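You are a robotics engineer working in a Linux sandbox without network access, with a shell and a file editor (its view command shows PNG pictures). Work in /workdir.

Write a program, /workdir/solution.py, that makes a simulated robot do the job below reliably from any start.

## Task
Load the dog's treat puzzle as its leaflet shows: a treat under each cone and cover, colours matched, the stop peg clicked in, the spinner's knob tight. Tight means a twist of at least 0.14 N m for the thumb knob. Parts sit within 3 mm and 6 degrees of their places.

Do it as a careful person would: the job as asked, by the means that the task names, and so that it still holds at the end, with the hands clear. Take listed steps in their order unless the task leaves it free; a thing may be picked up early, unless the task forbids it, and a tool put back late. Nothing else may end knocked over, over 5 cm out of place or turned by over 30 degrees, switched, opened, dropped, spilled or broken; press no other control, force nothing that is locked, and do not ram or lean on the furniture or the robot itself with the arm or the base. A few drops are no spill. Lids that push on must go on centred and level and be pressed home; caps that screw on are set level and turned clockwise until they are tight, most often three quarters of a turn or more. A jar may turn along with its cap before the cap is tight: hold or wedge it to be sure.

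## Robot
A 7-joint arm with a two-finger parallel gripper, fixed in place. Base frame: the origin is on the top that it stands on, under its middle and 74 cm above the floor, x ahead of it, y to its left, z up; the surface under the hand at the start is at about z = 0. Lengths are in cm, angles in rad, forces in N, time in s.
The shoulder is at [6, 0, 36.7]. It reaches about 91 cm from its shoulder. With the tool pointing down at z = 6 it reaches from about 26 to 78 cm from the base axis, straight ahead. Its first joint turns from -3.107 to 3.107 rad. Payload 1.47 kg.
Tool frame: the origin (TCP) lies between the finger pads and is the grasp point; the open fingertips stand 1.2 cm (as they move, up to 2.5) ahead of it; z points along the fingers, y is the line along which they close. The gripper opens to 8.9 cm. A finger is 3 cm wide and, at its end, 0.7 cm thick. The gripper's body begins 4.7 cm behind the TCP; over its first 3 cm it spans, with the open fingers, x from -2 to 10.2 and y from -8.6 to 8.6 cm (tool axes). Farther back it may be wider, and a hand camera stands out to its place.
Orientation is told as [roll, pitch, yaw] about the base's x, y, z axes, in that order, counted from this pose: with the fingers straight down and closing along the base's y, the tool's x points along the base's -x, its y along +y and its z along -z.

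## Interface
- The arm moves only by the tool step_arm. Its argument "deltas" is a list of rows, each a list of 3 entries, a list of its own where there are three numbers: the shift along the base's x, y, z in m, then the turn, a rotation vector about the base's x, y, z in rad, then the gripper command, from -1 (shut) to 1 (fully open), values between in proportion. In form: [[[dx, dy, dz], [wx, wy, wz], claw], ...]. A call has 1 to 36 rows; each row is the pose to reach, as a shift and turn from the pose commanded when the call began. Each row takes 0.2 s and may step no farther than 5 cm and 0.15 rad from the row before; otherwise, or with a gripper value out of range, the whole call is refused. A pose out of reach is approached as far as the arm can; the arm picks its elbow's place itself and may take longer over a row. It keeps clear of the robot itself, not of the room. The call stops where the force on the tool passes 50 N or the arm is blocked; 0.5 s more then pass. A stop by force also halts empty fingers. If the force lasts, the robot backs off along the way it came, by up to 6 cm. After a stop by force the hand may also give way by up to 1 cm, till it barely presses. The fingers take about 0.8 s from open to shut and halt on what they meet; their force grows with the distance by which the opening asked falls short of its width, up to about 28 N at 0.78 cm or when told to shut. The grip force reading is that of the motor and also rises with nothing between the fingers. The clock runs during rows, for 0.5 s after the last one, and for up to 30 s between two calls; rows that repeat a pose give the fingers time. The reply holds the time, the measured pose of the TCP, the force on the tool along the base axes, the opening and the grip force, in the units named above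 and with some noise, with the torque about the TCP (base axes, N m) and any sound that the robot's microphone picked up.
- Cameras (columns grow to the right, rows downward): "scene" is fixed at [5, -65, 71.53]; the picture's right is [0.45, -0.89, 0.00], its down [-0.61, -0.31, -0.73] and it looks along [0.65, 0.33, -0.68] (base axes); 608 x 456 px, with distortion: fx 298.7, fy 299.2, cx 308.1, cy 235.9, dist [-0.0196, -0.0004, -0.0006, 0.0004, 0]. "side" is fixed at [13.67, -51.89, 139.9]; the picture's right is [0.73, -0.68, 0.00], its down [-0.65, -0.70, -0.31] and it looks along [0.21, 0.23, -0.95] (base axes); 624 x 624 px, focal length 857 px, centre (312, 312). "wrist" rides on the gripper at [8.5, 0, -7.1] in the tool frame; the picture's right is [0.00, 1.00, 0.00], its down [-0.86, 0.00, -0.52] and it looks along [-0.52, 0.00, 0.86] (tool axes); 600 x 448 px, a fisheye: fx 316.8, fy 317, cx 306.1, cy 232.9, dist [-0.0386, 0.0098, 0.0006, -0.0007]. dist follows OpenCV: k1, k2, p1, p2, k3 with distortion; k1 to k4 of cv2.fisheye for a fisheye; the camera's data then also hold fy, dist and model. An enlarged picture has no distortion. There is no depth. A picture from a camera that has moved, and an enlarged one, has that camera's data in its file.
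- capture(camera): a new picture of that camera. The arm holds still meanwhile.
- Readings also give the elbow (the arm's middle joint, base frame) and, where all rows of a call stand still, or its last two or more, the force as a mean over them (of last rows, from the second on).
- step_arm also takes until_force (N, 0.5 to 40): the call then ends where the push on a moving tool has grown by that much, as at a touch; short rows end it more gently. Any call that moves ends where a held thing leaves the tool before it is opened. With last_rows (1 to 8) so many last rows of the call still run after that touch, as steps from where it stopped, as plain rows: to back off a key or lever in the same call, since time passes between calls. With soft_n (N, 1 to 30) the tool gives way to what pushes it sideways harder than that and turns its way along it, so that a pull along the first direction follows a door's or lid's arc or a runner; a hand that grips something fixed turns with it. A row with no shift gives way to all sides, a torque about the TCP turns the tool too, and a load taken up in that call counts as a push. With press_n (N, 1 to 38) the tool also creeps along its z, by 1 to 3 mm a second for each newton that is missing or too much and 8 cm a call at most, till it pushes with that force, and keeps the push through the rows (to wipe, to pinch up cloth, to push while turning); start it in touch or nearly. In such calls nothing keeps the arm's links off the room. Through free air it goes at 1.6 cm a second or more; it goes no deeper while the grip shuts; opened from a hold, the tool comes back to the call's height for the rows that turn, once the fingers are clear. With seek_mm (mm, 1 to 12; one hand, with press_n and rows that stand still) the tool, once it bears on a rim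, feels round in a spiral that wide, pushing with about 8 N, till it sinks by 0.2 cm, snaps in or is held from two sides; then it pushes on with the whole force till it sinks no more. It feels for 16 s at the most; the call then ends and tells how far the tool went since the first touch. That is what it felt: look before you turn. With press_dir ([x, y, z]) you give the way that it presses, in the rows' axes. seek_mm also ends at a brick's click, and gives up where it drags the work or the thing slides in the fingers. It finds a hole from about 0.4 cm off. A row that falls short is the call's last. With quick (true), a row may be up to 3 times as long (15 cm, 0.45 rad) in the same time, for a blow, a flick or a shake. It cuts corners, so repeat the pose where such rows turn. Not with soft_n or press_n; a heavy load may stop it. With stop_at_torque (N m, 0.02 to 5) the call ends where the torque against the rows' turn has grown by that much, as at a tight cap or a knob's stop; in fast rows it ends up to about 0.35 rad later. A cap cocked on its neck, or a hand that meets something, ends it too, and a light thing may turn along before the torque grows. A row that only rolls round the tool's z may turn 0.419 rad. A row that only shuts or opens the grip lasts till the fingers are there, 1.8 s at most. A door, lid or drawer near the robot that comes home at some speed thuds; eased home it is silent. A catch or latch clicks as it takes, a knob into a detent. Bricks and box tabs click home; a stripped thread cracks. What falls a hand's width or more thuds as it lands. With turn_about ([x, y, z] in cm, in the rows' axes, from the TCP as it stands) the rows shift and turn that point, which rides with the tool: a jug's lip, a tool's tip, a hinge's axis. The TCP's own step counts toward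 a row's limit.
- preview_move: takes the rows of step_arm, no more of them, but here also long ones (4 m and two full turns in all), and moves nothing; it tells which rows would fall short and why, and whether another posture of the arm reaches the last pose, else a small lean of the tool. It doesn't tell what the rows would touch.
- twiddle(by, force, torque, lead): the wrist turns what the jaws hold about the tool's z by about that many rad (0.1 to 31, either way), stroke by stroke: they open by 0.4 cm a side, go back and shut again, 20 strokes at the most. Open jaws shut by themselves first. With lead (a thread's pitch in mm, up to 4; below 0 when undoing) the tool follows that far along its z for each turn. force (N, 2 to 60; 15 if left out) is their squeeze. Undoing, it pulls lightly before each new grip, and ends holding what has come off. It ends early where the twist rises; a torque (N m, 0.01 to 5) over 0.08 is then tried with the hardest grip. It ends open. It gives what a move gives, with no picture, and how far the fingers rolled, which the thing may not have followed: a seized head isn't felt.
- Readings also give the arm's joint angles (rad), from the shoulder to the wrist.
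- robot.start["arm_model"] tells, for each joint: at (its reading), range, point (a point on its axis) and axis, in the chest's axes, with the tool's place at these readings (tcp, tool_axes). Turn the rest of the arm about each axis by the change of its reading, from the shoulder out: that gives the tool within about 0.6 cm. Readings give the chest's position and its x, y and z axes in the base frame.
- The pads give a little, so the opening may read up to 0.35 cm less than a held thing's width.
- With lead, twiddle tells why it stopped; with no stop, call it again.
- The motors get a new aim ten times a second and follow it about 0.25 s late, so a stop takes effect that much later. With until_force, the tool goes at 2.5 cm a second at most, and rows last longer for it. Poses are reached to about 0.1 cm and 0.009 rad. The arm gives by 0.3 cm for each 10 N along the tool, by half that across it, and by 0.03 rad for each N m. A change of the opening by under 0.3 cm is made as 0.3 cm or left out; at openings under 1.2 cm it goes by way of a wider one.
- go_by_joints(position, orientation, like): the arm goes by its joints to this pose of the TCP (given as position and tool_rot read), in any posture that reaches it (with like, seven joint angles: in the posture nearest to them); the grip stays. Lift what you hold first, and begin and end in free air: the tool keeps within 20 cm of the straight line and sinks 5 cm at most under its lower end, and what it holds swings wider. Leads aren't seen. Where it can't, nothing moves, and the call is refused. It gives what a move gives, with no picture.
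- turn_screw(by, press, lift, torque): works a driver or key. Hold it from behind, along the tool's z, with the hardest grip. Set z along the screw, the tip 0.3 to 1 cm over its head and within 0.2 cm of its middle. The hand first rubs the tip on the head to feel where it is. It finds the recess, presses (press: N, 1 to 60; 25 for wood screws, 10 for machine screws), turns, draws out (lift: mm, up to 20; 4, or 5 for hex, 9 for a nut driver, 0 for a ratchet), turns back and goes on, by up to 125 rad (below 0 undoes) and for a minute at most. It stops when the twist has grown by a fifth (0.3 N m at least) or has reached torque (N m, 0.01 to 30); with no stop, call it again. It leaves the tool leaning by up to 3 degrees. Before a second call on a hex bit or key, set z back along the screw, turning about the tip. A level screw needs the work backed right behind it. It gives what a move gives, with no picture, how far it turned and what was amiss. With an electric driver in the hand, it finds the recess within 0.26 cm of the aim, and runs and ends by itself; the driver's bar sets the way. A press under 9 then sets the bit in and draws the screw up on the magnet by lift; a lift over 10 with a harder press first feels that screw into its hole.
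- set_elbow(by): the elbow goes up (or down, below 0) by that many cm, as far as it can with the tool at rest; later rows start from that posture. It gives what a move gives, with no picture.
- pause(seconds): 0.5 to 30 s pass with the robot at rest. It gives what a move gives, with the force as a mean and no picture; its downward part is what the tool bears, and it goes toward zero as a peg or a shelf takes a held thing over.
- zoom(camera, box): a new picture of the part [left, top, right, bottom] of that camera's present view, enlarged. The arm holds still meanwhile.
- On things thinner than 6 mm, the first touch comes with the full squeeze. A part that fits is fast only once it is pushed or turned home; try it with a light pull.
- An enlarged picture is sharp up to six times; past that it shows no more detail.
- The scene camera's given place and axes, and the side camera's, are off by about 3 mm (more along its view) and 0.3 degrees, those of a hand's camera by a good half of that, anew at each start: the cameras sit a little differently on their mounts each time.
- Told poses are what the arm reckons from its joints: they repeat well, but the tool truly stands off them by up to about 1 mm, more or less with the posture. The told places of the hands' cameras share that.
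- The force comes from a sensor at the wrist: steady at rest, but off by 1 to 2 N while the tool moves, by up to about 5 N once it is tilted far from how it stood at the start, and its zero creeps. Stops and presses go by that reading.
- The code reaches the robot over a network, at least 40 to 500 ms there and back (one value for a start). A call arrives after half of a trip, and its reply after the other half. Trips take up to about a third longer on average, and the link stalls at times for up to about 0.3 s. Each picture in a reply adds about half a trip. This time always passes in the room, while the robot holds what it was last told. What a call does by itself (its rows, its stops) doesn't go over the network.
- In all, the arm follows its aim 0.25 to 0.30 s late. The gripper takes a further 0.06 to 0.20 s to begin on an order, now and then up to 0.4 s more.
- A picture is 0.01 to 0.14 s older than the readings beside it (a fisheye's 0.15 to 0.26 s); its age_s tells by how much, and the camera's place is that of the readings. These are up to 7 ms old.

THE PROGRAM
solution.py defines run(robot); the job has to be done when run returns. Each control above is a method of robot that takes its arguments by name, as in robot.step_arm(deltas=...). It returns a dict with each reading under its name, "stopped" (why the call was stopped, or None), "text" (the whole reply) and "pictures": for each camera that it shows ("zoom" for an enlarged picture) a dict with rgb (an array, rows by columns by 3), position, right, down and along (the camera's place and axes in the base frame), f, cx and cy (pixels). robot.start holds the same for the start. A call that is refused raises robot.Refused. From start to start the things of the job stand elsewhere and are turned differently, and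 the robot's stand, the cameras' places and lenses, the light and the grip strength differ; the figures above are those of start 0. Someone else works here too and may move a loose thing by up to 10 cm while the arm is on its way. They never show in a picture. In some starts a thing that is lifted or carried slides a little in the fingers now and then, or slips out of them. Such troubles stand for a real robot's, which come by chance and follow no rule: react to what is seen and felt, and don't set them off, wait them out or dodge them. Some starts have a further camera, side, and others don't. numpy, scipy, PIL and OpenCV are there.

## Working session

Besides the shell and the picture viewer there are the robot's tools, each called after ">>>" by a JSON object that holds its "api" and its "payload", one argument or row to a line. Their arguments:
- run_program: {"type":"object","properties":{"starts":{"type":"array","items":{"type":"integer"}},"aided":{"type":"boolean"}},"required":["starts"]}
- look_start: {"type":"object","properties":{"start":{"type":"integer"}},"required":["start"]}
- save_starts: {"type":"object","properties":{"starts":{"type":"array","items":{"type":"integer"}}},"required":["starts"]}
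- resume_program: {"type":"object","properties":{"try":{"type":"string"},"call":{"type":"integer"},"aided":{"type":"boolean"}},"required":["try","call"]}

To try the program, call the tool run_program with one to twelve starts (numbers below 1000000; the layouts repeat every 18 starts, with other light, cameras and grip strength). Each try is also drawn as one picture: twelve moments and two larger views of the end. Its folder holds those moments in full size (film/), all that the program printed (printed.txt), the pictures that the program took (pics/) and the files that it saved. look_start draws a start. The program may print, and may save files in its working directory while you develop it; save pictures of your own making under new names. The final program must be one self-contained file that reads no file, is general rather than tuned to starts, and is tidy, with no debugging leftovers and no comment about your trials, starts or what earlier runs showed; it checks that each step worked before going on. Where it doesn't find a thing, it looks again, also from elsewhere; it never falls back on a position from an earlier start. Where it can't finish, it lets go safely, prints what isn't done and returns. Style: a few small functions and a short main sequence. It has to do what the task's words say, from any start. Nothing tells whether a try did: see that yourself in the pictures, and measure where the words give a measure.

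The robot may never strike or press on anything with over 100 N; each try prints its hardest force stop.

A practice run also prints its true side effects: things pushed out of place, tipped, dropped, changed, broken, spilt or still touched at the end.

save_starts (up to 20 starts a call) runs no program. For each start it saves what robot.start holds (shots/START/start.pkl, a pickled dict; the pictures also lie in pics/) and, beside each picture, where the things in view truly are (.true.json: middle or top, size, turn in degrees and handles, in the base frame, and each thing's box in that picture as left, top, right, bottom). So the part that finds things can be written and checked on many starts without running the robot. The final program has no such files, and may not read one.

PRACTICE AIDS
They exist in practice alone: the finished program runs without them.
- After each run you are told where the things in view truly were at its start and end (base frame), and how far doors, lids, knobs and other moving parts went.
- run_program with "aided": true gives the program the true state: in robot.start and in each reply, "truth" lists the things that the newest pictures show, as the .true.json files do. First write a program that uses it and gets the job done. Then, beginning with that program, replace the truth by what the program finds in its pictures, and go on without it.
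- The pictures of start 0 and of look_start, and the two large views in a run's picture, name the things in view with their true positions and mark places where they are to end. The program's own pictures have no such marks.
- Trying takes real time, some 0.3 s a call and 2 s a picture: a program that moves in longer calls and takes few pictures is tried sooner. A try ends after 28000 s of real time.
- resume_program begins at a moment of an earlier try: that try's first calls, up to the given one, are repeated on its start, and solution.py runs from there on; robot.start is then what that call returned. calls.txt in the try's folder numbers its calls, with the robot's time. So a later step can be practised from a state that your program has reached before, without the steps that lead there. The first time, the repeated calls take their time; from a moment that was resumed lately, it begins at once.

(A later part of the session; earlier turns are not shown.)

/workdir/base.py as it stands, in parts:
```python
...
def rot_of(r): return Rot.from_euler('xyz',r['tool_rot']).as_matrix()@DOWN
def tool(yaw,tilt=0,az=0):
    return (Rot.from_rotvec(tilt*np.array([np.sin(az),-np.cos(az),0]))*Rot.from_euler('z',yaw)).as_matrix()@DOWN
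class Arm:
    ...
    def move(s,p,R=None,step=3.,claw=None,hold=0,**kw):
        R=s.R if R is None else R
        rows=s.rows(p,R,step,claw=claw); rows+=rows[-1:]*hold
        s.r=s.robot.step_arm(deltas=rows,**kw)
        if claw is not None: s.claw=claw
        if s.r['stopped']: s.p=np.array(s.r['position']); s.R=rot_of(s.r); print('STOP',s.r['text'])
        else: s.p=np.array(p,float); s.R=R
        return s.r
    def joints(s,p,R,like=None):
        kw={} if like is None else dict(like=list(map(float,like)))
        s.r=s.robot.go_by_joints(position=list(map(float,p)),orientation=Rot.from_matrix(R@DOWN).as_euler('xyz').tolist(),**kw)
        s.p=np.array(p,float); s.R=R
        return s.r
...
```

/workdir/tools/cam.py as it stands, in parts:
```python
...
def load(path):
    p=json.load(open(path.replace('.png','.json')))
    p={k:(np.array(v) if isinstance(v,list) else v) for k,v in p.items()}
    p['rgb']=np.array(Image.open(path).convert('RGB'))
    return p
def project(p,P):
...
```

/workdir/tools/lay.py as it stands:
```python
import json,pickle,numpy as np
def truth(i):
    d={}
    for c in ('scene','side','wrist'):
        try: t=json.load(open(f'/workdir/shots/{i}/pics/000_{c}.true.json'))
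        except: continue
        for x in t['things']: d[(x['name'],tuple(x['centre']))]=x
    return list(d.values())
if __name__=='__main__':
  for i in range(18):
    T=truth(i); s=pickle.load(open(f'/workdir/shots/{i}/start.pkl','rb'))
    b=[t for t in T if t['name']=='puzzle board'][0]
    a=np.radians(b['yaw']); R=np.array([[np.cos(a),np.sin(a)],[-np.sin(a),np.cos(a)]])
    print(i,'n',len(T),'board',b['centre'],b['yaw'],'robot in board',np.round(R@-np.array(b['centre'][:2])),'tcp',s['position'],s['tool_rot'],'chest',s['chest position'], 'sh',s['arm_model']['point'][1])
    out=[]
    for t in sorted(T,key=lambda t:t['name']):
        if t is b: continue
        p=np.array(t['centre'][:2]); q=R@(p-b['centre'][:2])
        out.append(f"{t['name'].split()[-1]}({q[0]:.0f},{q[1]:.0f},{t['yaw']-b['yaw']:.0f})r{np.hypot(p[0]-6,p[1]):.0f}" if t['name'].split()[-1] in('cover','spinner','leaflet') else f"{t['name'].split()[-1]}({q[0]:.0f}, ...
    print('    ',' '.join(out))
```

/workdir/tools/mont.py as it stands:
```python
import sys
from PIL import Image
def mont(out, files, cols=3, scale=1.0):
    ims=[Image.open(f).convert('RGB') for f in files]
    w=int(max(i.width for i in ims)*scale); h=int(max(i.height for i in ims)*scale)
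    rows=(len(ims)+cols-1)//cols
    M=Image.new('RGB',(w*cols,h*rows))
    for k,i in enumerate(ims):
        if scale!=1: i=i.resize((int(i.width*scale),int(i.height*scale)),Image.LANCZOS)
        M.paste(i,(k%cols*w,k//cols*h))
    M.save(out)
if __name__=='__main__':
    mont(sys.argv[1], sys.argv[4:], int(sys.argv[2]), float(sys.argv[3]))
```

View /tmp/a.png

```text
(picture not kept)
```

```bash
cd /workdir; cat $(ls -d runs/* | tail -1)/printed.txt
```

```text
1.2901735305786133 {'stopped': None, 'text': "time: 1.9\nposition: [39.99, -0.05, 31.97]\ntool_rot: [0.0, 0.0, -0.002]\ncontact_force: [0.1, 0.2, 0.0]\nmoment: [-0.03, 0.01, 0.0]\nfinger_gap: 8.9\ngrasp_force: 0.1\njoint angles: [0.99, -0.686, -0.843, 2.452, -0.525, 1.236, -2.677]\nelbow: [0.58, -15.4, 61.59]\njoints allow a turn about the tool's z of: [6.283, -0.873]\nchest position: [0.01, -0.01, 36.69]\nchest axes: [[1.0, 0.0, 0.0], [0.0, 1.0, 0.0], [0.0, 0.0, 1.0]]", 'time': 1.9, 'position': [39.99, -0.05, 31.97], 'tool_rot': [0.0, 0.0, -0.002], 'contact_force': [0.1, 0.2, 0.0], 'moment': [-0.03, 0.01, 0.0], 'finger_gap': 8.9, 'grasp_force': 0.1, 'joint angles': [0.99, -0.686, -0.843, 2.452, -0.525, 1.236, -2.677], 'elbow': [0.58, -15.4, 61.59], "joints allow a turn about the tool's z of": [6.283, -0.873], 'chest position': [0.01, -0.01, 36.69], 'chest axes': [[1.0, 0.0, 0.0], [0.0, 1.0, 0.0], [0.0, 0.0, 1.0]]} dict_keys([])
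70 0 0 {'stopped': None, 'text': 'every row is in reach', 'every row is in reach': '', 'pictures': {}}
76 0 0 {'stopped': None, 'text': 'every row is in reach', 'every row is in reach': '', 'pictures': {}}
78 0 0 {'stopped': None, 'text': 'would fall short: row 1 (row 1: joint 1 at its end (1 is at the shoulder); short by 0.5 cm and 0.0 rad; no clear posture reaches the last pose from here; it does with the tool turned by [0.0, -0.262, 0.0] rad about the base axes)', 'would fall short': 'row 1 (row 1: joint 1 at its end (1 is at the shoulder); short by 0.5 cm and 0.0 rad; no clear posture reaches the last pose from here; it does with the tool turned by [0.0, -0.262, 0.0] rad about the base axes)', 'pictures': {}}
80 0 0 {'stopped': None, 'text': 'would fall short: row 1 (row 1: the arm is stretched; short by 2.8 cm and 0.0 rad; no clear posture reaches the last pose from here; it does with the tool turned by [0.0, -0.524, 0.0] rad about the base axes)', 'would fall short': 'row 1 (row 1: the arm is stretched; short by 2.8 cm and 0.0 rad; no clear posture reaches the last pose from here; it does with the tool turned by [0.0, -0.524, 0.0] rad about the base axes)', 'pictures': {}}
84 20 3.1 {'stopped': None, 'text': 'would fall short: row 1 (row 1: joint 7 at its end (1 is at the shoulder); short by 38.7 cm and 2.234 rad; another posture of the arm reaches the last pose)', 'would fall short': 'row 1 (row 1: joint 7 at its end (1 is at the shoulder); short by 38.7 cm and 2.234 rad; another posture of the arm reaches the last pose)', 'pictures': {}}
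84 30 3.1 {'stopped': None, 'text': 'would fall short: row 1 (row 1: joint 7 at its end (1 is at the shoulder); short by 38.0 cm and 2.217 rad; another posture of the arm reaches the last pose)', 'would fall short': 'row 1 (row 1: joint 7 at its end (1 is at the shoulder); short by 38.0 cm and 2.217 rad; another posture of the arm reaches the last pose)', 'pictures': {}}
88 40 3.1 {'stopped': None, 'text': 'would fall short: row 1 (row 1: joint 7 at its end (1 is at the shoulder); short by 39.7 cm and 2.182 rad; another posture of the arm reaches the last pose)', 'would fall short': 'row 1 (row 1: joint 7 at its end (1 is at the shoulder); short by 39.7 cm and 2.182 rad; another posture of the arm reaches the last pose)', 'pictures': {}}
88 40 0 {'stopped': None, 'text': 'every row is in reach', 'every row is in reach': '', 'pictures': {}}
26 0 0 {'stopped': None, 'text': 'every row is in reach', 'every row is in reach': '', 'pictures': {}}
24 0 0 {'stopped': None, 'text': "would fall short: row 1 (row 1: the arm would meet the robot's body; short by 2.6 cm and 0.0 rad; no clear posture reaches the last pose from here; it does with the tool turned by [-0.192, 0.192, 0.0] rad about the base axes)", 'would fall short': "row 1 (row 1: the arm would meet the robot's body; short by 2.6 cm and 0.0 rad; no clear posture reaches the last pose from here; it does with the tool turned by [-0.192, 0.192, 0.0] rad about the base axes)", 'pictures': {}}
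22 0 0 {'stopped': None, 'text': 'would fall short: row 1 (row 1: joint 4 at its end (1 is at the shoulder); short by 6.3 cm and 0.0 rad; no clear posture reaches the last pose from here; it does with the tool turned by [-0.367, 0.367, 0.0] rad about the base axes)', 'would fall short': 'row 1 (row 1: joint 4 at its end (1 is at the shoulder); short by 6.3 cm and 0.0 rad; no clear posture reaches the last pose from here; it does with the tool turned by [-0.367, 0.367, 0.0] rad about the base axes)', 'pictures': {}}
22 0 3.1 {'stopped': None, 'text': 'would fall short: row 1 (row 1: joint 2, 7 at its end (1 is at the shoulder); short by 23.9 cm and 2.094 rad; another posture of the arm reaches the last pose)', 'would fall short': 'row 1 (row 1: joint 2, 7 at its end (1 is at the shoulder); short by 23.9 cm and 2.094 rad; another posture of the arm reaches the last pose)', 'pictures': {}}
20 -30 0 {'stopped': None, 'text': 'every row is in reach', 'every row is in reach': '', 'pictures': {}}
20 -45 0 {'stopped': None, 'text': 'every row is in reach', 'every row is in reach': '', 'pictures': {}}
```

```bash
cd /workdir; cat >> base.py <<'EOF'

class Kin:
    def __init__(s,start):
        m=start['arm_model']; o=np.array(start['chest position'])
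        s.q0=np.array(m['at']); s.lim=np.array(m['range']); s.pt=np.array(m['point'])+o
        s.ax=np.array(m['axis']); s.ax/=np.linalg.norm(s.ax,axis=1)[:,None]
        s.tcp=np.array(m['tcp'])+o; s.R=Rot.from_matrix(np.array(m['tool_axes']).T).as_matrix()
    def fk(s,q):
        Rs=Rot.from_rotvec(s.ax*(q-s.q0)[:,None]).as_matrix()
        R=np.eye(3); t=np.zeros(3); P=[];A=[]
        for i in range(7):
            P.append(R@s.pt[i]+t); A.append(R@s.ax[i])
            t=t+R@(s.pt[i]-Rs[i]@s.pt[i]); R=R@Rs[i]
        return R@s.tcp+t,R@s.R,np.array(P),np.array(A)
    def ik(s,p,R,q,it=60):
        q=np.array(q,float)
        for _ in range(it):
            p1,R1,P,A=s.fk(q)
            e=np.r_[(np.array(p)-p1)/30,Rot.from_matrix(R@R1.T).as_rotvec()]
            if np.abs(e).max()<1e-4: break
            J=np.vstack([np.cross(A,p1-P).T/30,A.T])
            dq=J.T@np.linalg.solve(J@J.T+1e-3*np.eye(6),e)
            q=np.clip(q+dq*min(1,.4/np.abs(dq).max()),s.lim[:,0],s.lim[:,1])
        return q,np.abs(e).max()
EOF
python3 - <<'EOF'
import sys,pickle; sys.path.insert(0,'/workdir')
from base import *
np.set_printoptions(precision=2,suppress=True,linewidth=150)
for i in (0,5,9):
    s=pickle.load(open(f'shots/{i}/start.pkl','rb')); k=Kin(s)
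    p,R,P,A=k.fk(np.zeros(7)); print(p,'\n',R,'\n',np.hstack([P,A]))
print(k.ik([45,0,30],tool(np.pi),[0,0,0,1.5,0,1.5,0]))
for i in range(18):
    s=pickle.load(open(f'shots/{i}/start.pkl','rb')); print(i,s['joint angles'],s['elbow'], {c:(p['f'],p['rgb'].shape) for c,p in s['pictures'].items()}, s['pictures']['wrist']['position']-s['position'])
EOF
```

```text
[ -4.1   -0.03 124.92] 
 [[-1.  0. -0.]
 [-0. -1.  0.]
 [-0.  0.  1.]] 
 [[  6.01  -0.01  36.69   0.     0.     1.  ]
 [  6.01  -0.01  36.69   0.     1.     0.  ]
 [  6.01  -0.01  65.99  -0.    -0.     1.  ]
 [ 11.26  -0.01  65.99   0.     1.    -0.  ]
 [  3.51  -0.01 100.24  -0.     0.     1.  ]
 [  3.51  -0.01 100.24  -0.     1.    -0.  ]
 [ -4.09  -0.02 109.94  -0.     0.     1.  ]]
[ -4.08   0.01 124.93] 
 [[-1. -0.  0.]
 [ 0. -1. -0.]
 [ 0. -0.  1.]] 
 [[  6.     0.    36.69   0.     0.     1.  ]
 [  6.     0.    36.69   0.     1.     0.  ]
 [  6.    -0.    66.    -0.     0.     1.  ]
 [ 11.26  -0.    65.99   0.     1.     0.  ]
 [  3.51  -0.01 100.24   0.    -0.     1.  ]
 [  3.51  -0.01 100.24   0.     1.     0.  ]
 [ -4.08  -0.   109.95   0.    -0.     1.  ]]
[ -4.08   0.01 124.91] 
 [[-1. -0. -0.]
 [ 0. -1.  0.]
 [-0.  0.  1.]] 
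 [[  6.01   0.    36.68   0.     0.     1.  ]
 [  6.01   0.    36.68  -0.     1.     0.  ]
 [  6.02  -0.    65.98   0.     0.     1.  ]
 [ 11.27  -0.    65.99  -0.     1.    -0.  ]
 [  3.52  -0.   100.23   0.    -0.     1.  ]
 [  3.52  -0.   100.23   0.     1.    -0.  ]
 [ -4.08   0.   109.93  -0.     0.     1.  ]]
(array([-0.  , -0.23, -0.  ,  2.37,  0.  ,  1.01, -0.  ]), np.float64(2.9985479679458157e-05))
0 [1.169, -0.557, -0.714, 2.541, -0.405, 1.077, -2.405] [4.41, -12.51, 63.69] {'scene': (298.7, (456, 608, 3)), 'wrist': (316.8, (448, 600, 3)), 'side': (857.2, (624, 624, 3))} [-8.52  0.05  7.04]
1 [-1.471, 0.073, -0.01, 2.004, 0.002, 1.066, 1.66] [6.71, -7.29, 65.5] {'scene': (286.0, (456, 608, 3)), 'wrist': (316.8, (448, 600, 3)), 'side': (727.3, (624, 624, 3))} [-8.58 -0.01  7.07]
2 [0.199, 0.145, 0.356, 2.122, -0.065, 0.885, -2.548] [14.6, 3.59, 65.01] {'scene': (333.3, (456, 608, 3)), 'wrist': (316.8, (448, 600, 3)), 'side': (762.1, (624, 624, 3))} [-8.49  0.06  7.08]
3 [-1.787, -0.948, 1.237, 2.248, 0.89, 1.412, 2.196] [15.69, 21.21, 55.18] {'scene': (286.1, (456, 608, 3)), 'wrist': (316.8, (448, 600, 3)), 'side': (682.5, (624, 624, 3))} [-8.45  0.06  7.08]
4 [1.641, -0.609, -1.147, 2.238, -0.583, 1.243, -2.36] [11.8, -14.61, 61.99] {'scene': (325.9, (456, 608, 3)), 'wrist': (316.8, (448, 600, 3)), 'side': (606.1, (624, 624, 3))} [-8.54 -0.02  7.06]
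5 [-1.792, -0.944, 1.223, 2.236, 0.88, 1.426, 2.192] [15.82, 21.1, 55.32] {'scene': (291.9, (456, 608, 3)), 'wrist': (316.8, (448, 600, 3)), 'side': (648.7, (624, 624, 3))} [-8.51  0.05  7.04]
6 [1.26, -0.559, -0.799, 2.52, -0.449, 1.077, -2.377] [5.8, -12.98, 63.51] {'scene': (253.3, (456, 608, 3)), 'wrist': (316.8, (448, 600, 3)), 'side': (575.2, (624, 624, 3))} [-8.54  0.07  7.09]
7 [-0.178, -0.089, -0.435, 2.056, -0.04, 1.166, 2.548] [7.69, -2.62, 66.3] {'scene': (283.5, (456, 608, 3)), 'wrist': (316.8, (448, 600, 3)), 'side': (796.3, (624, 624, 3))} [-8.5   0.05  7.09]
8 [1.297, -0.499, -0.789, 2.281, -0.367, 1.251, -2.447] [6.7, -11.4, 64.21] {'scene': (255.9, (456, 608, 3)), 'wrist': (316.8, (448, 600, 3)), 'side': (536.9, (624, 624, 3))} [-8.54  0.02  7.09]
9 [-1.859, -0.894, 1.183, 2.194, 0.813, 1.447, 2.142] [16.8, 19.3, 56.61] {'scene': (288.0, (456, 608, 3)), 'wrist': (316.8, (448, 600, 3)), 'side': (527.6, (624, 624, 3))} [-8.44  0.02  7.12]
10 [-0.909, -0.274, 0.271, 2.48, 0.091, 0.929, 2.438] [5.2, 3.31, 66.3] {'scene': (257.1, (456, 608, 3)), 'wrist': (316.8, (448, 600, 3)), 'side': (756.7, (624, 624, 3))} [-8.56  0.01  7.07]
11 [-0.922, -0.274, 0.309, 2.384, 0.096, 1.021, 2.468] [5.38, 3.39, 66.32] {'scene': (297.9, (456, 608, 3)), 'wrist': (316.8, (448, 600, 3)), 'side': (612.7, (624, 624, 3))} [-8.46  0.02  7.08]
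12 [-0.826, -0.323, 0.335, 2.299, 0.115, 1.152, 2.588] [4.09, 4.59, 66.11] {'scene': (286.7, (456, 608, 3)), 'wrist': (316.8, (448, 600, 3)), 'side': (566.9, (624, 624, 3))} [-8.53 -0.08  7.08]
13 [-1.089, -0.241, 0.096, 2.361, 0.026, 1.019, 2.133] [5.52, 2.0, 66.41] {'scene': (255.9, (456, 608, 3)), 'wrist': (316.8, (448, 600, 3)), 'side': (821.0, (624, 624, 3))} [-8.49 -0.08  7.07]
14 [1.065, -0.251, -0.515, 2.196, -0.133, 1.169, -2.525] [6.9, -3.8, 66.2] {'scene': (232.3, (456, 608, 3)), 'wrist': (316.8, (448, 600, 3)), 'side': (789.7, (624, 624, 3))} [-8.48 -0.05  7.08]
15 [-0.826, -0.344, 0.08, 2.552, 0.035, 0.935, 2.372] [2.9, 3.9, 65.99] {'scene': (251.1, (456, 608, 3)), 'wrist': (316.8, (448, 600, 3)), 'side': (575.9, (624, 624, 3))} [-8.54  0.02  7.1 ]
16 [1.585, -0.667, -1.133, 2.21, -0.618, 1.309, -2.407] [10.99, -16.3, 61.11] {'scene': (228.0, (456, 608, 3)), 'wrist': (316.8, (448, 600, 3)), 'side': (504.3, (624, 624, 3))} [-8.56 -0.05  7.1 ]
17 [-1.011, -0.073, 0.038, 2.279, 0.003, 0.935, 2.171] [7.82, -2.5, 66.3] {'scene': (317.2, (456, 608, 3)), 'wrist': (316.8, (448, 600, 3)), 'side': (610.7, (624, 624, 3))} [-8.59  0.01  7.08]
```

```bash
cd /workdir; cat base.py > solution.py; cat >> solution.py <<'EOF'
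import pickle
def run(robot):
    a=Arm(robot); k=Kin(robot.start); log={}
    def brief(r): return {x:r[x] for x in r if x not in ('pictures','truth','text','chest position','chest axes')}
    def shot(name,cam='wrist',box=None):
        r=robot.capture(camera=cam) if box is None else robot.zoom(camera=cam,box=box)
        p=list(r['pictures'].values())[0]; p['tcp']=a.r['position']; p['rot']=a.r['tool_rot']; log[name]=p
        return p
    def scene_zoom(name,P,half,cam='scene'):
        p=robot.start['pictures'][cam]; d=np.array(P)-p['position']; u=p['cx']+p['f']*(d@p['right'])/(d@p['along']); v=p['cy']+p['f']*(d@p['down'])/(d@p['along'])
        shot(name,cam,[u-half*4/3,v-half,u+half*4/3,v+half])
    a.move([38,-10,36])
    R=tool(np.pi-0.3); q,e=k.ik([38,-10,36],R,[-0.3,0,0,2,0,1,0]); print(q)
    print(brief(a.joints([38,-10,36],R,q)))
    # gripper from the side
    P=np.array([35,-38,30.])
    for yaw,nm in ((np.pi-0.84,'a'),(np.pi/2-0.84,'b')):
        a.move(P,tool(yaw)); 
        for c in (1,-0.4):
            r=a.move(P,claw=c); print(brief(r)); scene_zoom(f'g{nm}{c}',P+[0,0,8],100)
    a.move(P,tool(np.pi-0.9))
    for c in (1,0.5,0.,-0.2,-0.4,-0.6,-1):
        a.move([36,-36,4],claw=c); r=a.move(a.p,hold=2)
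        if c in (1,-0.4,-1): shot(f'w{c}')
        r=a.move([36,-36,0],step=0.2,until_force=3); print('touch',c,brief(r))
        r=robot.pause(seconds=0.5); print(brief(r))
        a.move([36,-36,4])
    a.move([36,-36,25],claw=1)
    b=np.array([48.7,-16.6]); by=np.radians(-46)
    def B(x,y,z): return np.r_[b+[x*np.cos(by)-y*np.sin(by),x*np.sin(by)+y*np.cos(by)],z]
    for i,yw in enumerate((0,-np.pi/2,-np.pi+0.1,-np.pi/2,0,np.pi/2)):
        if i in (3,4): a.move(a.p,tool(by+np.pi+yw)); continue
        d=np.array([np.cos(yw),np.sin(yw)])
        r=a.move(B(*(d*3+[0,-1]),22),tool(by+np.pi+yw),hold=2); print(brief(r)); shot(f'b{i}'); shot(f'bz{i}',box=[110,30,490,315])
    pickle.dump(log,open('log.pkl','wb'))
EOF
```

```text
(no output)
```

>>> {"api": "run_program", "payload": {
  "starts": [0],
  "aided": true
}}

```text
start 0: the program ran to its end; ended at 112 s after 66 calls; force stops 0; side effects: none; picture: runs/005_start0/film.png
truly, at the start (base frame, cm): puzzle board middle [48.7, -16.6, 2.8], turned -46.0 degrees; liver treat middle [30.3, -19.6, 0.8], turned -22.0 degrees; liver treat middle [28.5, -3.8, 0.8], turned -25.0 degrees; liver treat middle [22.3, 5.9, 0.8], turned 1.0 degrees; liver treat middle [36.8, 0.7, 0.8], turned 63.0 degrees; liver treat middle [32.2, 5.4, 0.8], turned 131.0 degrees; wooden cone middle [37.1, 11.0, 2.6], turned -55.0 degrees; wooden cone middle [32.3, 17.6, 2.6], turned -78.0 degrees; wooden cone middle [40.8, 4.8, 2.6], turned -50.0 degrees; sliding cover middle [54.6, -43.7, 1.7], turned -18.0 degrees; sliding cover middle [63.3, -33.7, 1.7], turned -31.0 degrees; bone spinner middle [83.3, -23.4, 0.8], turned -54.0 degrees; stop peg middle [72.2, -33.1, 1.6], turned -61.0 degrees; thumb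 knob middle [78.1, -31.0, 1.4], turned -77.0 degrees; puzzle leaflet middle [62.8, 9.8, 13.3], turned -53.0 degrees
truly, at the end (base frame, cm): puzzle board middle [48.7, -16.6, 2.8], turned -46.0 degrees; liver treat middle [30.3, -19.6, 0.8], turned -22.0 degrees; liver treat middle [28.5, -3.8, 0.8], turned -25.0 degrees; liver treat middle [22.3, 5.9, 0.8], turned 1.0 degrees; liver treat middle [36.8, 0.7, 0.8], turned 63.0 degrees; liver treat middle [32.2, 5.4, 0.8], turned 131.0 degrees; wooden cone middle [37.1, 11.0, 2.6], turned -55.0 degrees; wooden cone middle [32.3, 17.6, 2.6], turned -78.0 degrees; wooden cone middle [40.8, 4.8, 2.6], turned -50.0 degrees; sliding cover middle [54.6, -43.7, 1.7], turned -18.0 degrees; sliding cover middle [63.3, -33.7, 1.7], turned -31.0 degrees; bone spinner middle [83.3, -23.4, 0.8], turned -54.0 degrees; stop peg middle [72.2, -33.1, 1.6], turned -61.0 degrees; thumb knob middle [78.1, -31.0, 1.4], turned -77.0 degrees; puzzle leaflet middle [62.8, 9.8, 13.3], turned -53.0 degrees
ow's line, as far along as the tool got", 'time': 80.9, 'position': [36.01, -36.06, 2.4], 'tool_rot': [0.0, 0.002, 2.241], 'contact_force': [-0.1, -0.1, 0.6], 'moment': [0.01, -0.03, 0.0], 'finger_gap': 0.0, 'grasp_force': 23.1, 'joint angles': [-0.656, 0.641, -0.183, 2.194, 0.342, 0.332, -0.227], 'elbow': [22.59, -14.0, 57.09], "joints allow a turn about the tool's z of": [3.84, -3.84], 'stopped in row 10': "the force on the tool changed by as much as was asked; the commanded pose now lies on the row's line, as far along as the tool got"}
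{'stopped': None, 'time': 82.1, 'position': [35.99, -36.05, 2.4], 'tool_rot': [0.0, 0.002, 2.241], 'contact_force': [0.1, 0.1, 0.6], 'mean force': [0.06, 0.01, 0.48], 'moment': [0.01, -0.01, 0.01], 'finger_gap': 0.0, 'grasp_force': 22.8, 'joint angles': [-0.656, 0.641, -0.183, 2.196, 0.342, 0.33, -0.227], 'elbow': [22.59, -14.0, 57.09]}
{'stopped': None, 'time': 88.2, 'position': [50.1, -19.33, 22.03], 'tool_rot': [0.002, -0.004, 2.337], 'contact_force': [0.1, 0.0, 0.1], 'mean force': [0.33, 0.2, 0.05], 'moment': [0.0, 0.02, 0.01], 'finger_gap': 8.9, 'grasp_force': 0.2, 'joint angles': [-0.243, 0.183, -0.176, 2.147, 0.042, 0.819, 0.361], 'elbow': [15.9, -3.4, 64.58], "joints allow a turn about the tool's z of": [2.793, -3.491]}
{'stopped': None, 'time': 93.0, 'position': [45.75, -19.32, 21.99], 'tool_rot': [-0.003, -0.002, 0.77], 'contact_force': [0.3, -0.1, 0.1], 'mean force': [0.09, -0.02, -0.05], 'moment': [0.02, 0.05, 0.01], 'finger_gap': 8.9, 'grasp_force': 0.0, 'joint angles': [-0.154, 0.063, -0.302, 2.304, 0.028, 0.775, 1.899], 'elbow': [12.49, -2.59, 65.6], "joints allow a turn about the tool's z of": [1.047, -4.887]}
{'stopped': None, 'time': 99.0, 'position': [45.68, -15.32, 21.97], 'tool_rot': [-0.002, -0.002, -0.7], 'contact_force': [0.0, -0.1, 0.0], 'mean force': [0.1, -0.04, 0.0], 'moment': [0.01, -0.01, 0.01], 'finger_gap': 8.9, 'grasp_force': 0.1, 'joint angles': [1.089, 1.056, -1.679, 2.269, 1.101, 1.321, 2.693], 'elbow': [22.3, 19.88, 51.61], "joints allow a turn about the tool's z of": [0.349, -6.283]}
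{'stopped': None, 'time': 110.7, 'position': [50.16, -15.18, 22.05], 'tool_rot': [-0.002, -0.004, -2.375], 'contact_force': [0.1, -0.2, -0.2], 'mean force': [0.19, -0.1, -0.18], 'moment': [0.04, 0.03, 0.0], 'finger_gap': 8.9, 'grasp_force': 0.0, 'joint angles': [0.691, 0.271, -1.052, 2.196, 0.314, 0.838, -1.326], 'elbow': [16.9, 3.08, 64.23], "joints allow a turn about the tool's z of": [4.887, -1.745]}
```

```bash
cd /workdir; D=$(ls -d runs/* | tail -1); grep -E "^(touch|\[)" $D/printed.txt | cut -c1-260; grep -A12 -m1 STOP $D/printed.txt | cut -c1-300; python3 - <<EOF
import pickle; from PIL import Image
L=pickle.load(open('$D/log.pkl','rb'))
for k,p in L.items(): Image.fromarray(p['rgb']).save(f'/tmp/x_{k}.png'); print(k,p['f'],p['cx'],p['cy'],p['position'])
EOF
python3 tools/mont.py /tmp/a.png 3 1 /tmp/x_g* /tmp/x_w1.png /tmp/x_w-0.4.png;  python3 tools/mont.py /tmp/b.png 2 1.3 /tmp/x_bz*
```

```text
[-3.01036957e-01 -4.82058297e-01 -9.16534759e-04  2.40127010e+00
touch 1 {'stopped': "stopped in row 16: the force on the tool changed by as much as was asked; the commanded pose now lies on the row's line, as far along as the tool got", 'time': 33.3, 'position': [36.02, -36.04, 1.22], 'tool_rot': [0.0, 0.0, 2.241], 'contac
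touch 0.5 {'stopped': "stopped in row 12: the force on the tool changed by as much as was asked; the commanded pose now lies on the row's line, as far along as the tool got", 'time': 41.7, 'position': [35.96, -35.95, 1.91], 'tool_rot': [0.0, 0.0, 2.241], 'cont
touch 0.0 {'stopped': "stopped in row 11: the force on the tool changed by as much as was asked; the commanded pose now lies on the row's line, as far along as the tool got", 'time': 49.6, 'position': [36.06, -36.0, 2.33], 'tool_rot': [0.0, 0.0, 2.241], 'conta
touch -0.2 {'stopped': "stopped in row 10: the force on the tool changed by as much as was asked; the commanded pose now lies on the row's line, as far along as the tool got", 'time': 57.2, 'position': [36.02, -36.03, 2.44], 'tool_rot': [0.0, 0.0, 2.241], 'con
touch -0.4 {'stopped': "stopped in row 10: the force on the tool changed by as much as was asked; the commanded pose now lies on the row's line, as far along as the tool got", 'time': 65.2, 'position': [35.96, -35.99, 2.49], 'tool_rot': [0.0, 0.0, 2.241], 'con
touch -0.6 {'stopped': "stopped in row 10: the force on the tool changed by as much as was asked; the commanded pose now lies on the row's line, as far along as the tool got", 'time': 72.8, 'position': [35.99, -36.0, 2.51], 'tool_rot': [0.0, 0.0, 2.241], 'cont
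touch -1 {'stopped': "stopped in row 10: the force on the tool changed by as much as was asked; the commanded pose now lies on the row's line, as far along as the tool got", 'time': 80.9, 'position': [36.01, -36.06, 2.4], 'tool_rot': [0.0, 0.002, 2.241], 'cont
STOP time: 33.3
position: [36.02, -36.04, 1.22]
tool_rot: [0.0, 0.0, 2.241]
contact_force: [0.0, -0.2, 0.1]
moment: [0.03, 0.0, 0.0]
finger_gap: 8.9
grasp_force: 0.1
joint angles: [-0.667, 0.677, -0.168, 2.18, 0.353, 0.309, -0.236]
elbow: [23.0, -14.5, 56.32]
joints allow a turn about the tool's z of: [3.84, -3.84]
chest position: [0.01, -0.01, 36.69]
chest axes: [[1.0, 0.0, 0.0], [0.0, 1.0, 0.0], [0.0, 0.0, 1.0]]
stopped in row 16: the force on the tool changed by as much as was asked; the commanded pose now lies on the row's line, as far along as the tool got
ga1 671.9 443.4 252.1 [  5.   -65.    71.53]
ga-0.4 671.9 443.4 252.1 [  5.   -65.    71.53]
gb1 671.9 443.4 252.1 [  5.   -65.    71.53]
gb-0.4 671.9 443.4 252.1 [  5.   -65.    71.53]
w1 316.8 306.1 232.9 [ 41.2  -42.64  11.09]
w-0.4 316.8 306.1 232.9 [ 41.16 -42.57  11.07]
w-1 316.8 306.1 232.9 [ 41.19 -42.61  11.05]
b0 316.8 306.1 232.9 [ 55.95 -25.47  29.07]
bz0 348.4 313.6 407.5 [ 55.94 -25.47  29.07]
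b1 316.8 306.1 232.9 [ 39.61 -25.21  29.05]
bz1 348.4 313.6 407.5 [ 39.61 -25.21  29.05]
b2 316.8 306.1 232.9 [39.13 -9.76 29.04]
bz2 348.4 313.6 407.5 [39.13 -9.76 29.04]
b5 316.8 306.1 232.9 [56.27 -9.21 29.06]
bz5 348.4 313.6 407.5 [56.27 -9.21 29.06]
```

View /tmp/a.png

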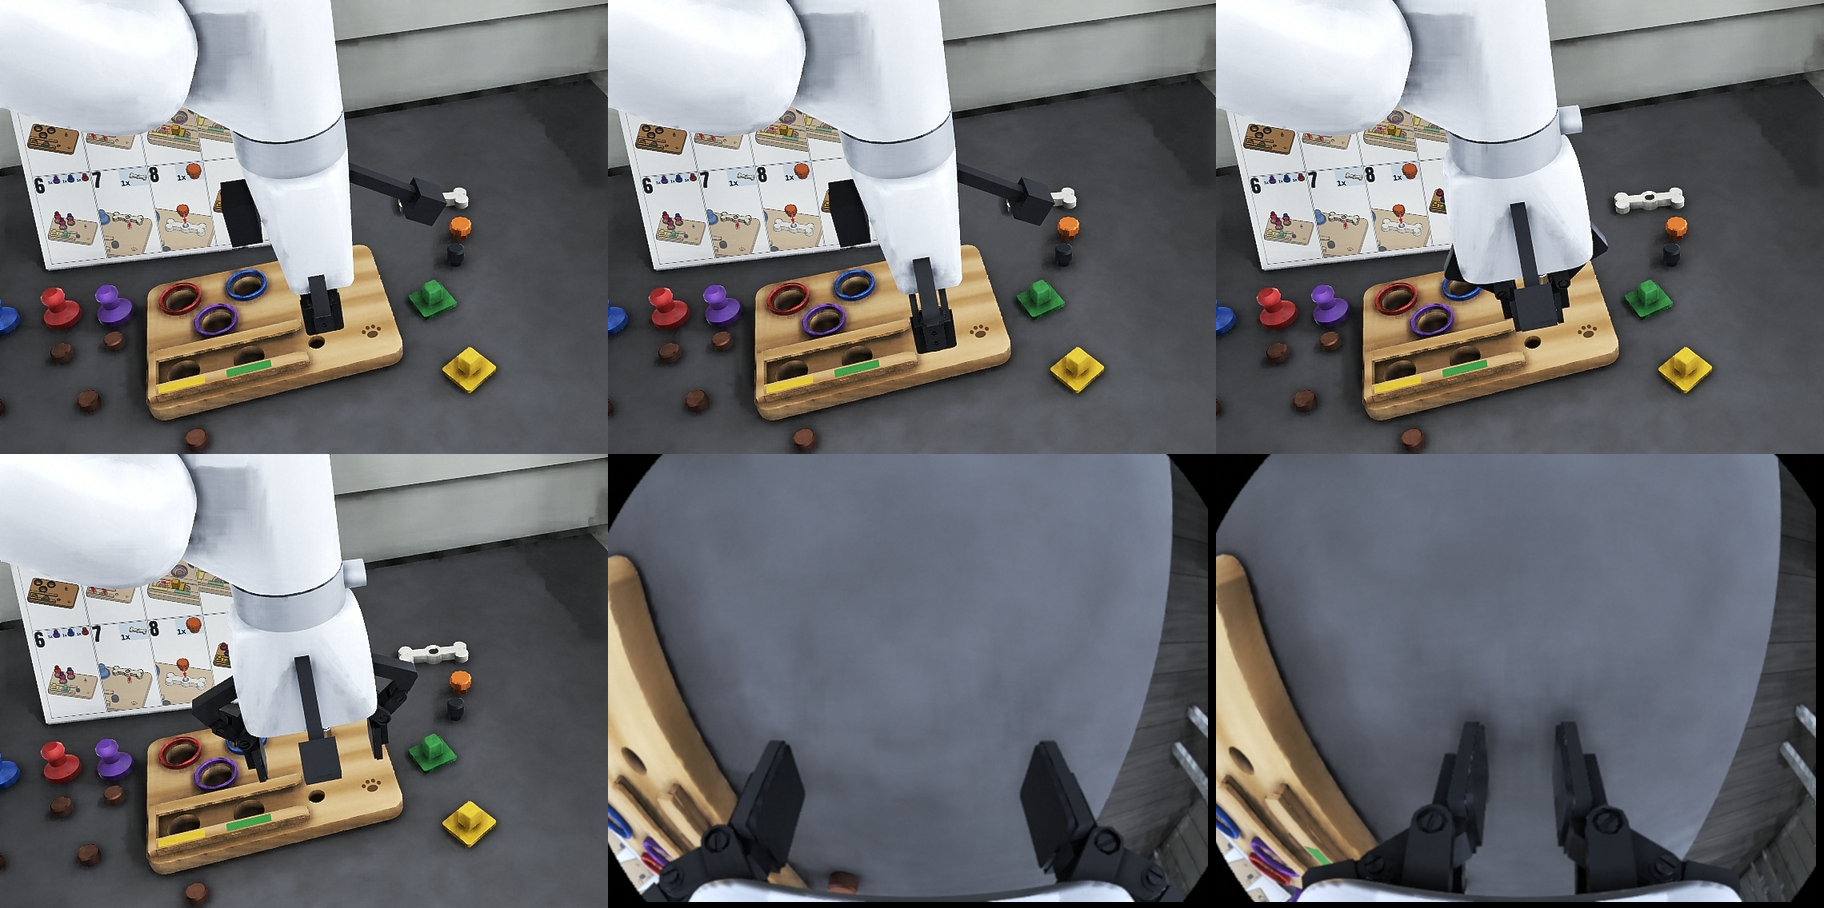

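View /tmp/b.png

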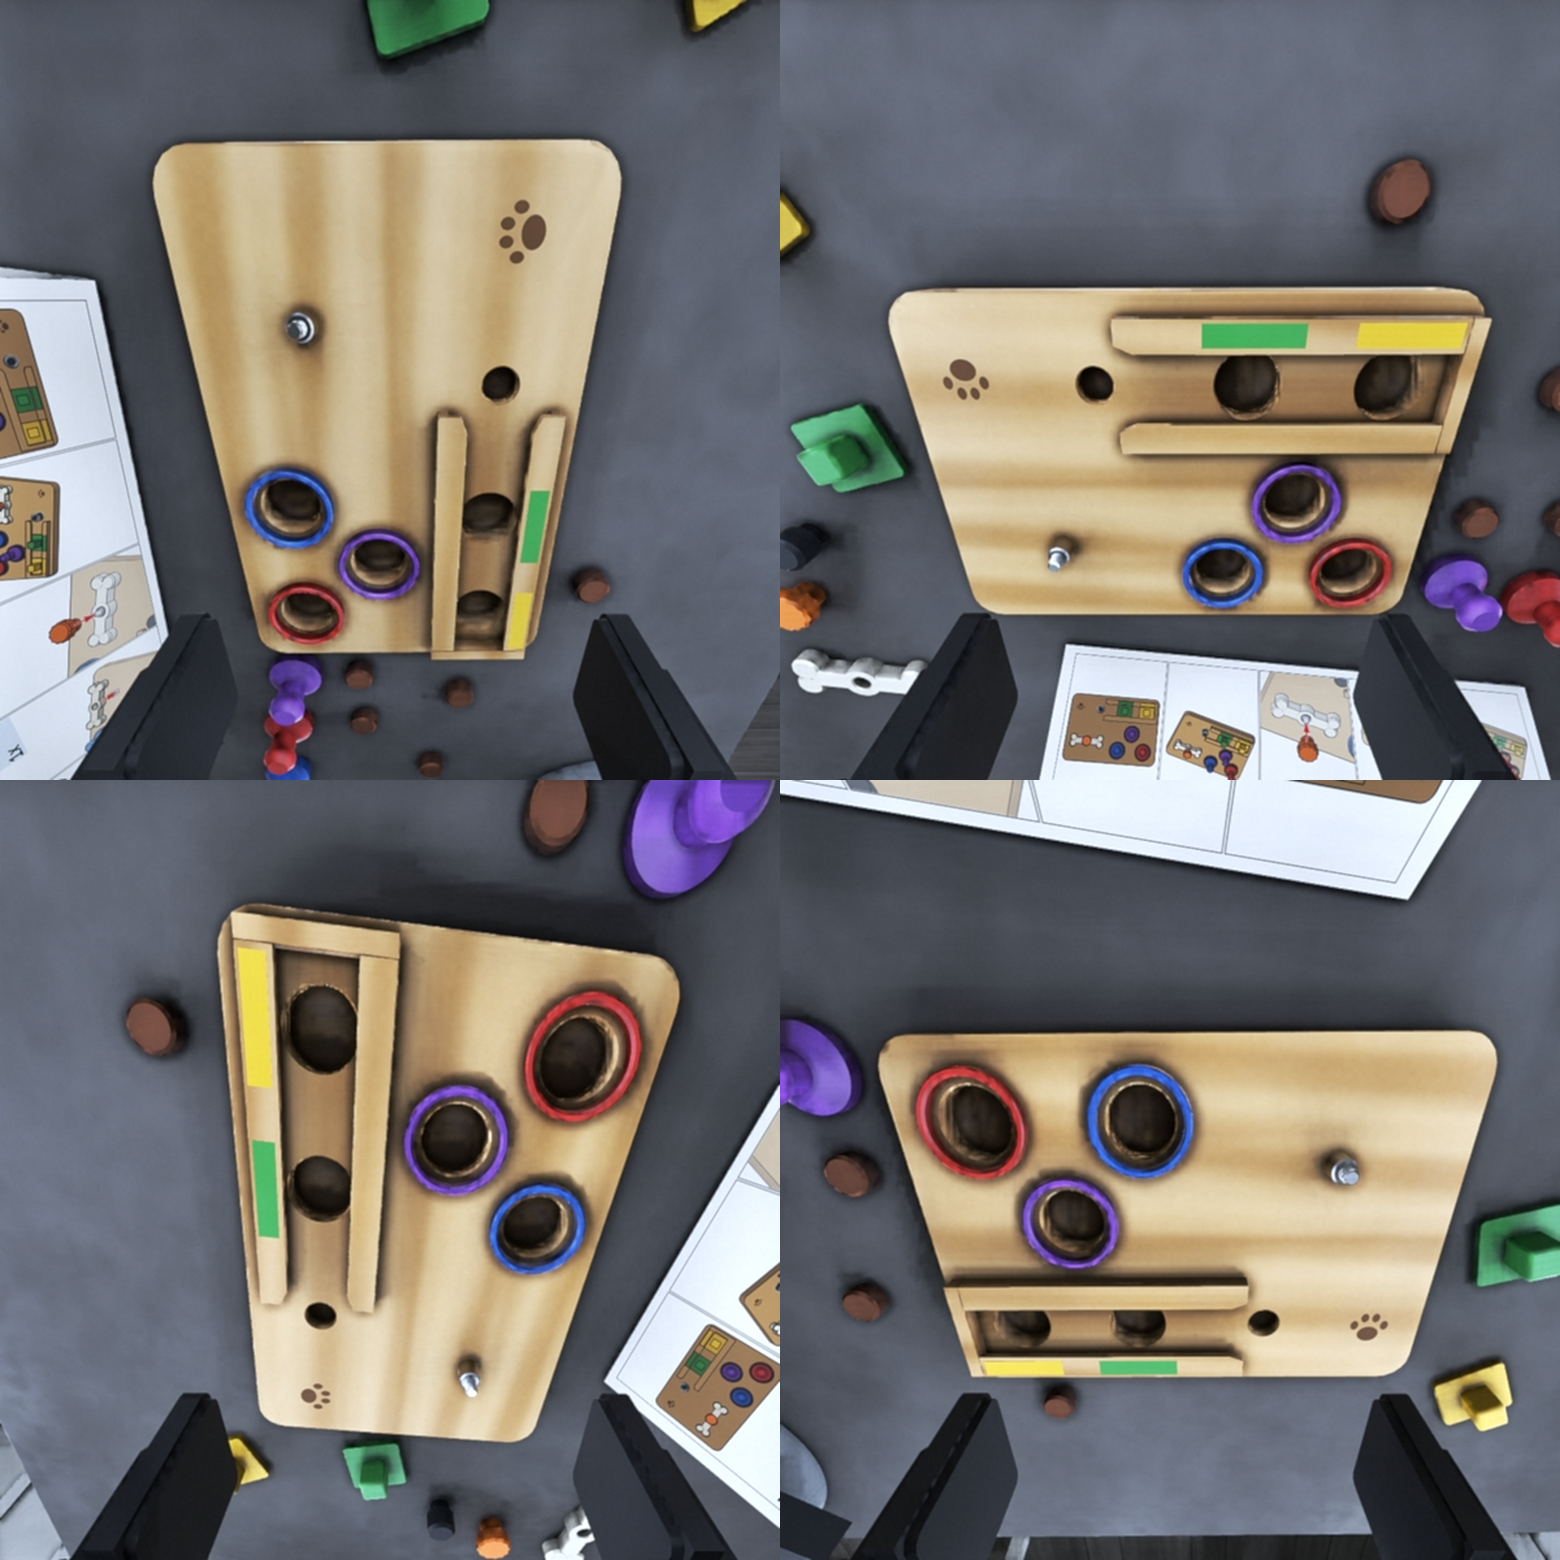

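```bash
cd /workdir; cp runs/005_start0/log.pkl board_views.pkl
cat base.py > solution.py; sed -n '/^def project/,/^def ortho/p' tools/cam.py | head -n -1 >> solution.py; cat >> solution.py <<'EOF'
import pickle
def run(robot):
    a=Arm(robot); k=Kin(robot.start); log={}
    def shot(name,P,half):
        p=dict(robot.start['pictures']['wrist']); R=rot_of(a.r)
        p['position']=np.array(a.r['position'])+R@[8.5,0,-7.1]; p['right']=R@[0,1,0]; p['down']=R@[-.856,0,-.517]; p['along']=R@[-.517,0,.856]
        u,v=project(p,P); h=max(half/np.linalg.norm(P-p['position'])*317,40)
        r=robot.zoom(camera='wrist',box=[u-h,v-h,u+h,v+h]); print(name,u,v,h,r['text'],a.r['position'])
        p=r['pictures']['zoom']; p['tcp']=a.r['position']; p['rot']=a.r['tool_rot']; p['P']=P; log[name]=p
    a.move([38,-10,36])
    R=tool(np.pi-0.3); q,e=k.ik([38,-10,36],R,[-0.3,0,0,2,0,1,0]); a.joints([38,-10,36],R,q)
    b=np.array([48.7,-16.6]); by=np.radians(-46)
    def B(x,y,z): return np.r_[b+[x*np.cos(by)-y*np.sin(by),x*np.sin(by)+y*np.cos(by)],z]
    def view(name,P,caz,back,z,half):
        d=np.array([np.cos(caz),np.sin(caz),0]); P=np.array(P,float)
        a.move(np.r_[(P+d*(back-8.5))[:2],z],tool(caz+np.pi),hold=2); shot(name,P,half)
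    a.move([45,-25,20])
    for nm,P,half in (('yel',[54.6,-43.7,1.5],4.5),('grn',[63.3,-33.7,1.5],4.5),('peg',[72.2,-33.1,1.5],2.6),('knob',[78.1,-31,1.5],2.6)):
        view(nm+'T',P,by,1,11,half)
    view('boneT',[83.3,-23.4,1],by+.6,-2,13,6.5)
    view('postT',B(9,5.5,4),by,1,12,2.5); view('holeT',B(4,-6,3),by,1,12,5)
    view('mouthS',B(2,-6,3.5),by,18,10,5)
    view('postS',B(9,5.5,4),by-np.pi/2,18,10,2.5); view('ringS',B(-3,7,3),by-np.pi/2,18,10,4)
    view('railS',B(1,-9,3),by-np.pi/2,22,7,5)
    view('ringT',B(-3,7,3),by-np.pi/2,1,12,4); view('wellT',B(-11,-6,3),by-np.pi/2,0,12,5)
    view('treatT',[28.5,-3.8,.8],by-np.pi/2,3,12,2.5); view('coneT',[37.1,11,2],by-np.pi/2,1,12,3.5)
    view('coneS',[40.8,4.8,2.6],by-np.pi/2,26,9,3.5); view('treatS',[36.8,.7,.8],by-np.pi/2,24,9,2.5)
    a.move([50,-30,15])
    for nm,P,half in (('yel',[54.6,-43.7,1.5],4.5),('peg',[72.2,-33.1,1.5],2.6),('knob',[78.1,-31,1.5],2.6),('bone',[83.3,-23.4,1],6.5)):
        view(nm+'S',P,by-2.0,25,8,half)
    pickle.dump(log,open('log.pkl','wb'))
EOF
cat > tools/last.sh <<'EOF'
ls -d /workdir/runs/* | tail -${1:-1}
EOF
chmod +x tools/last.sh
```

```text
(no output)
```

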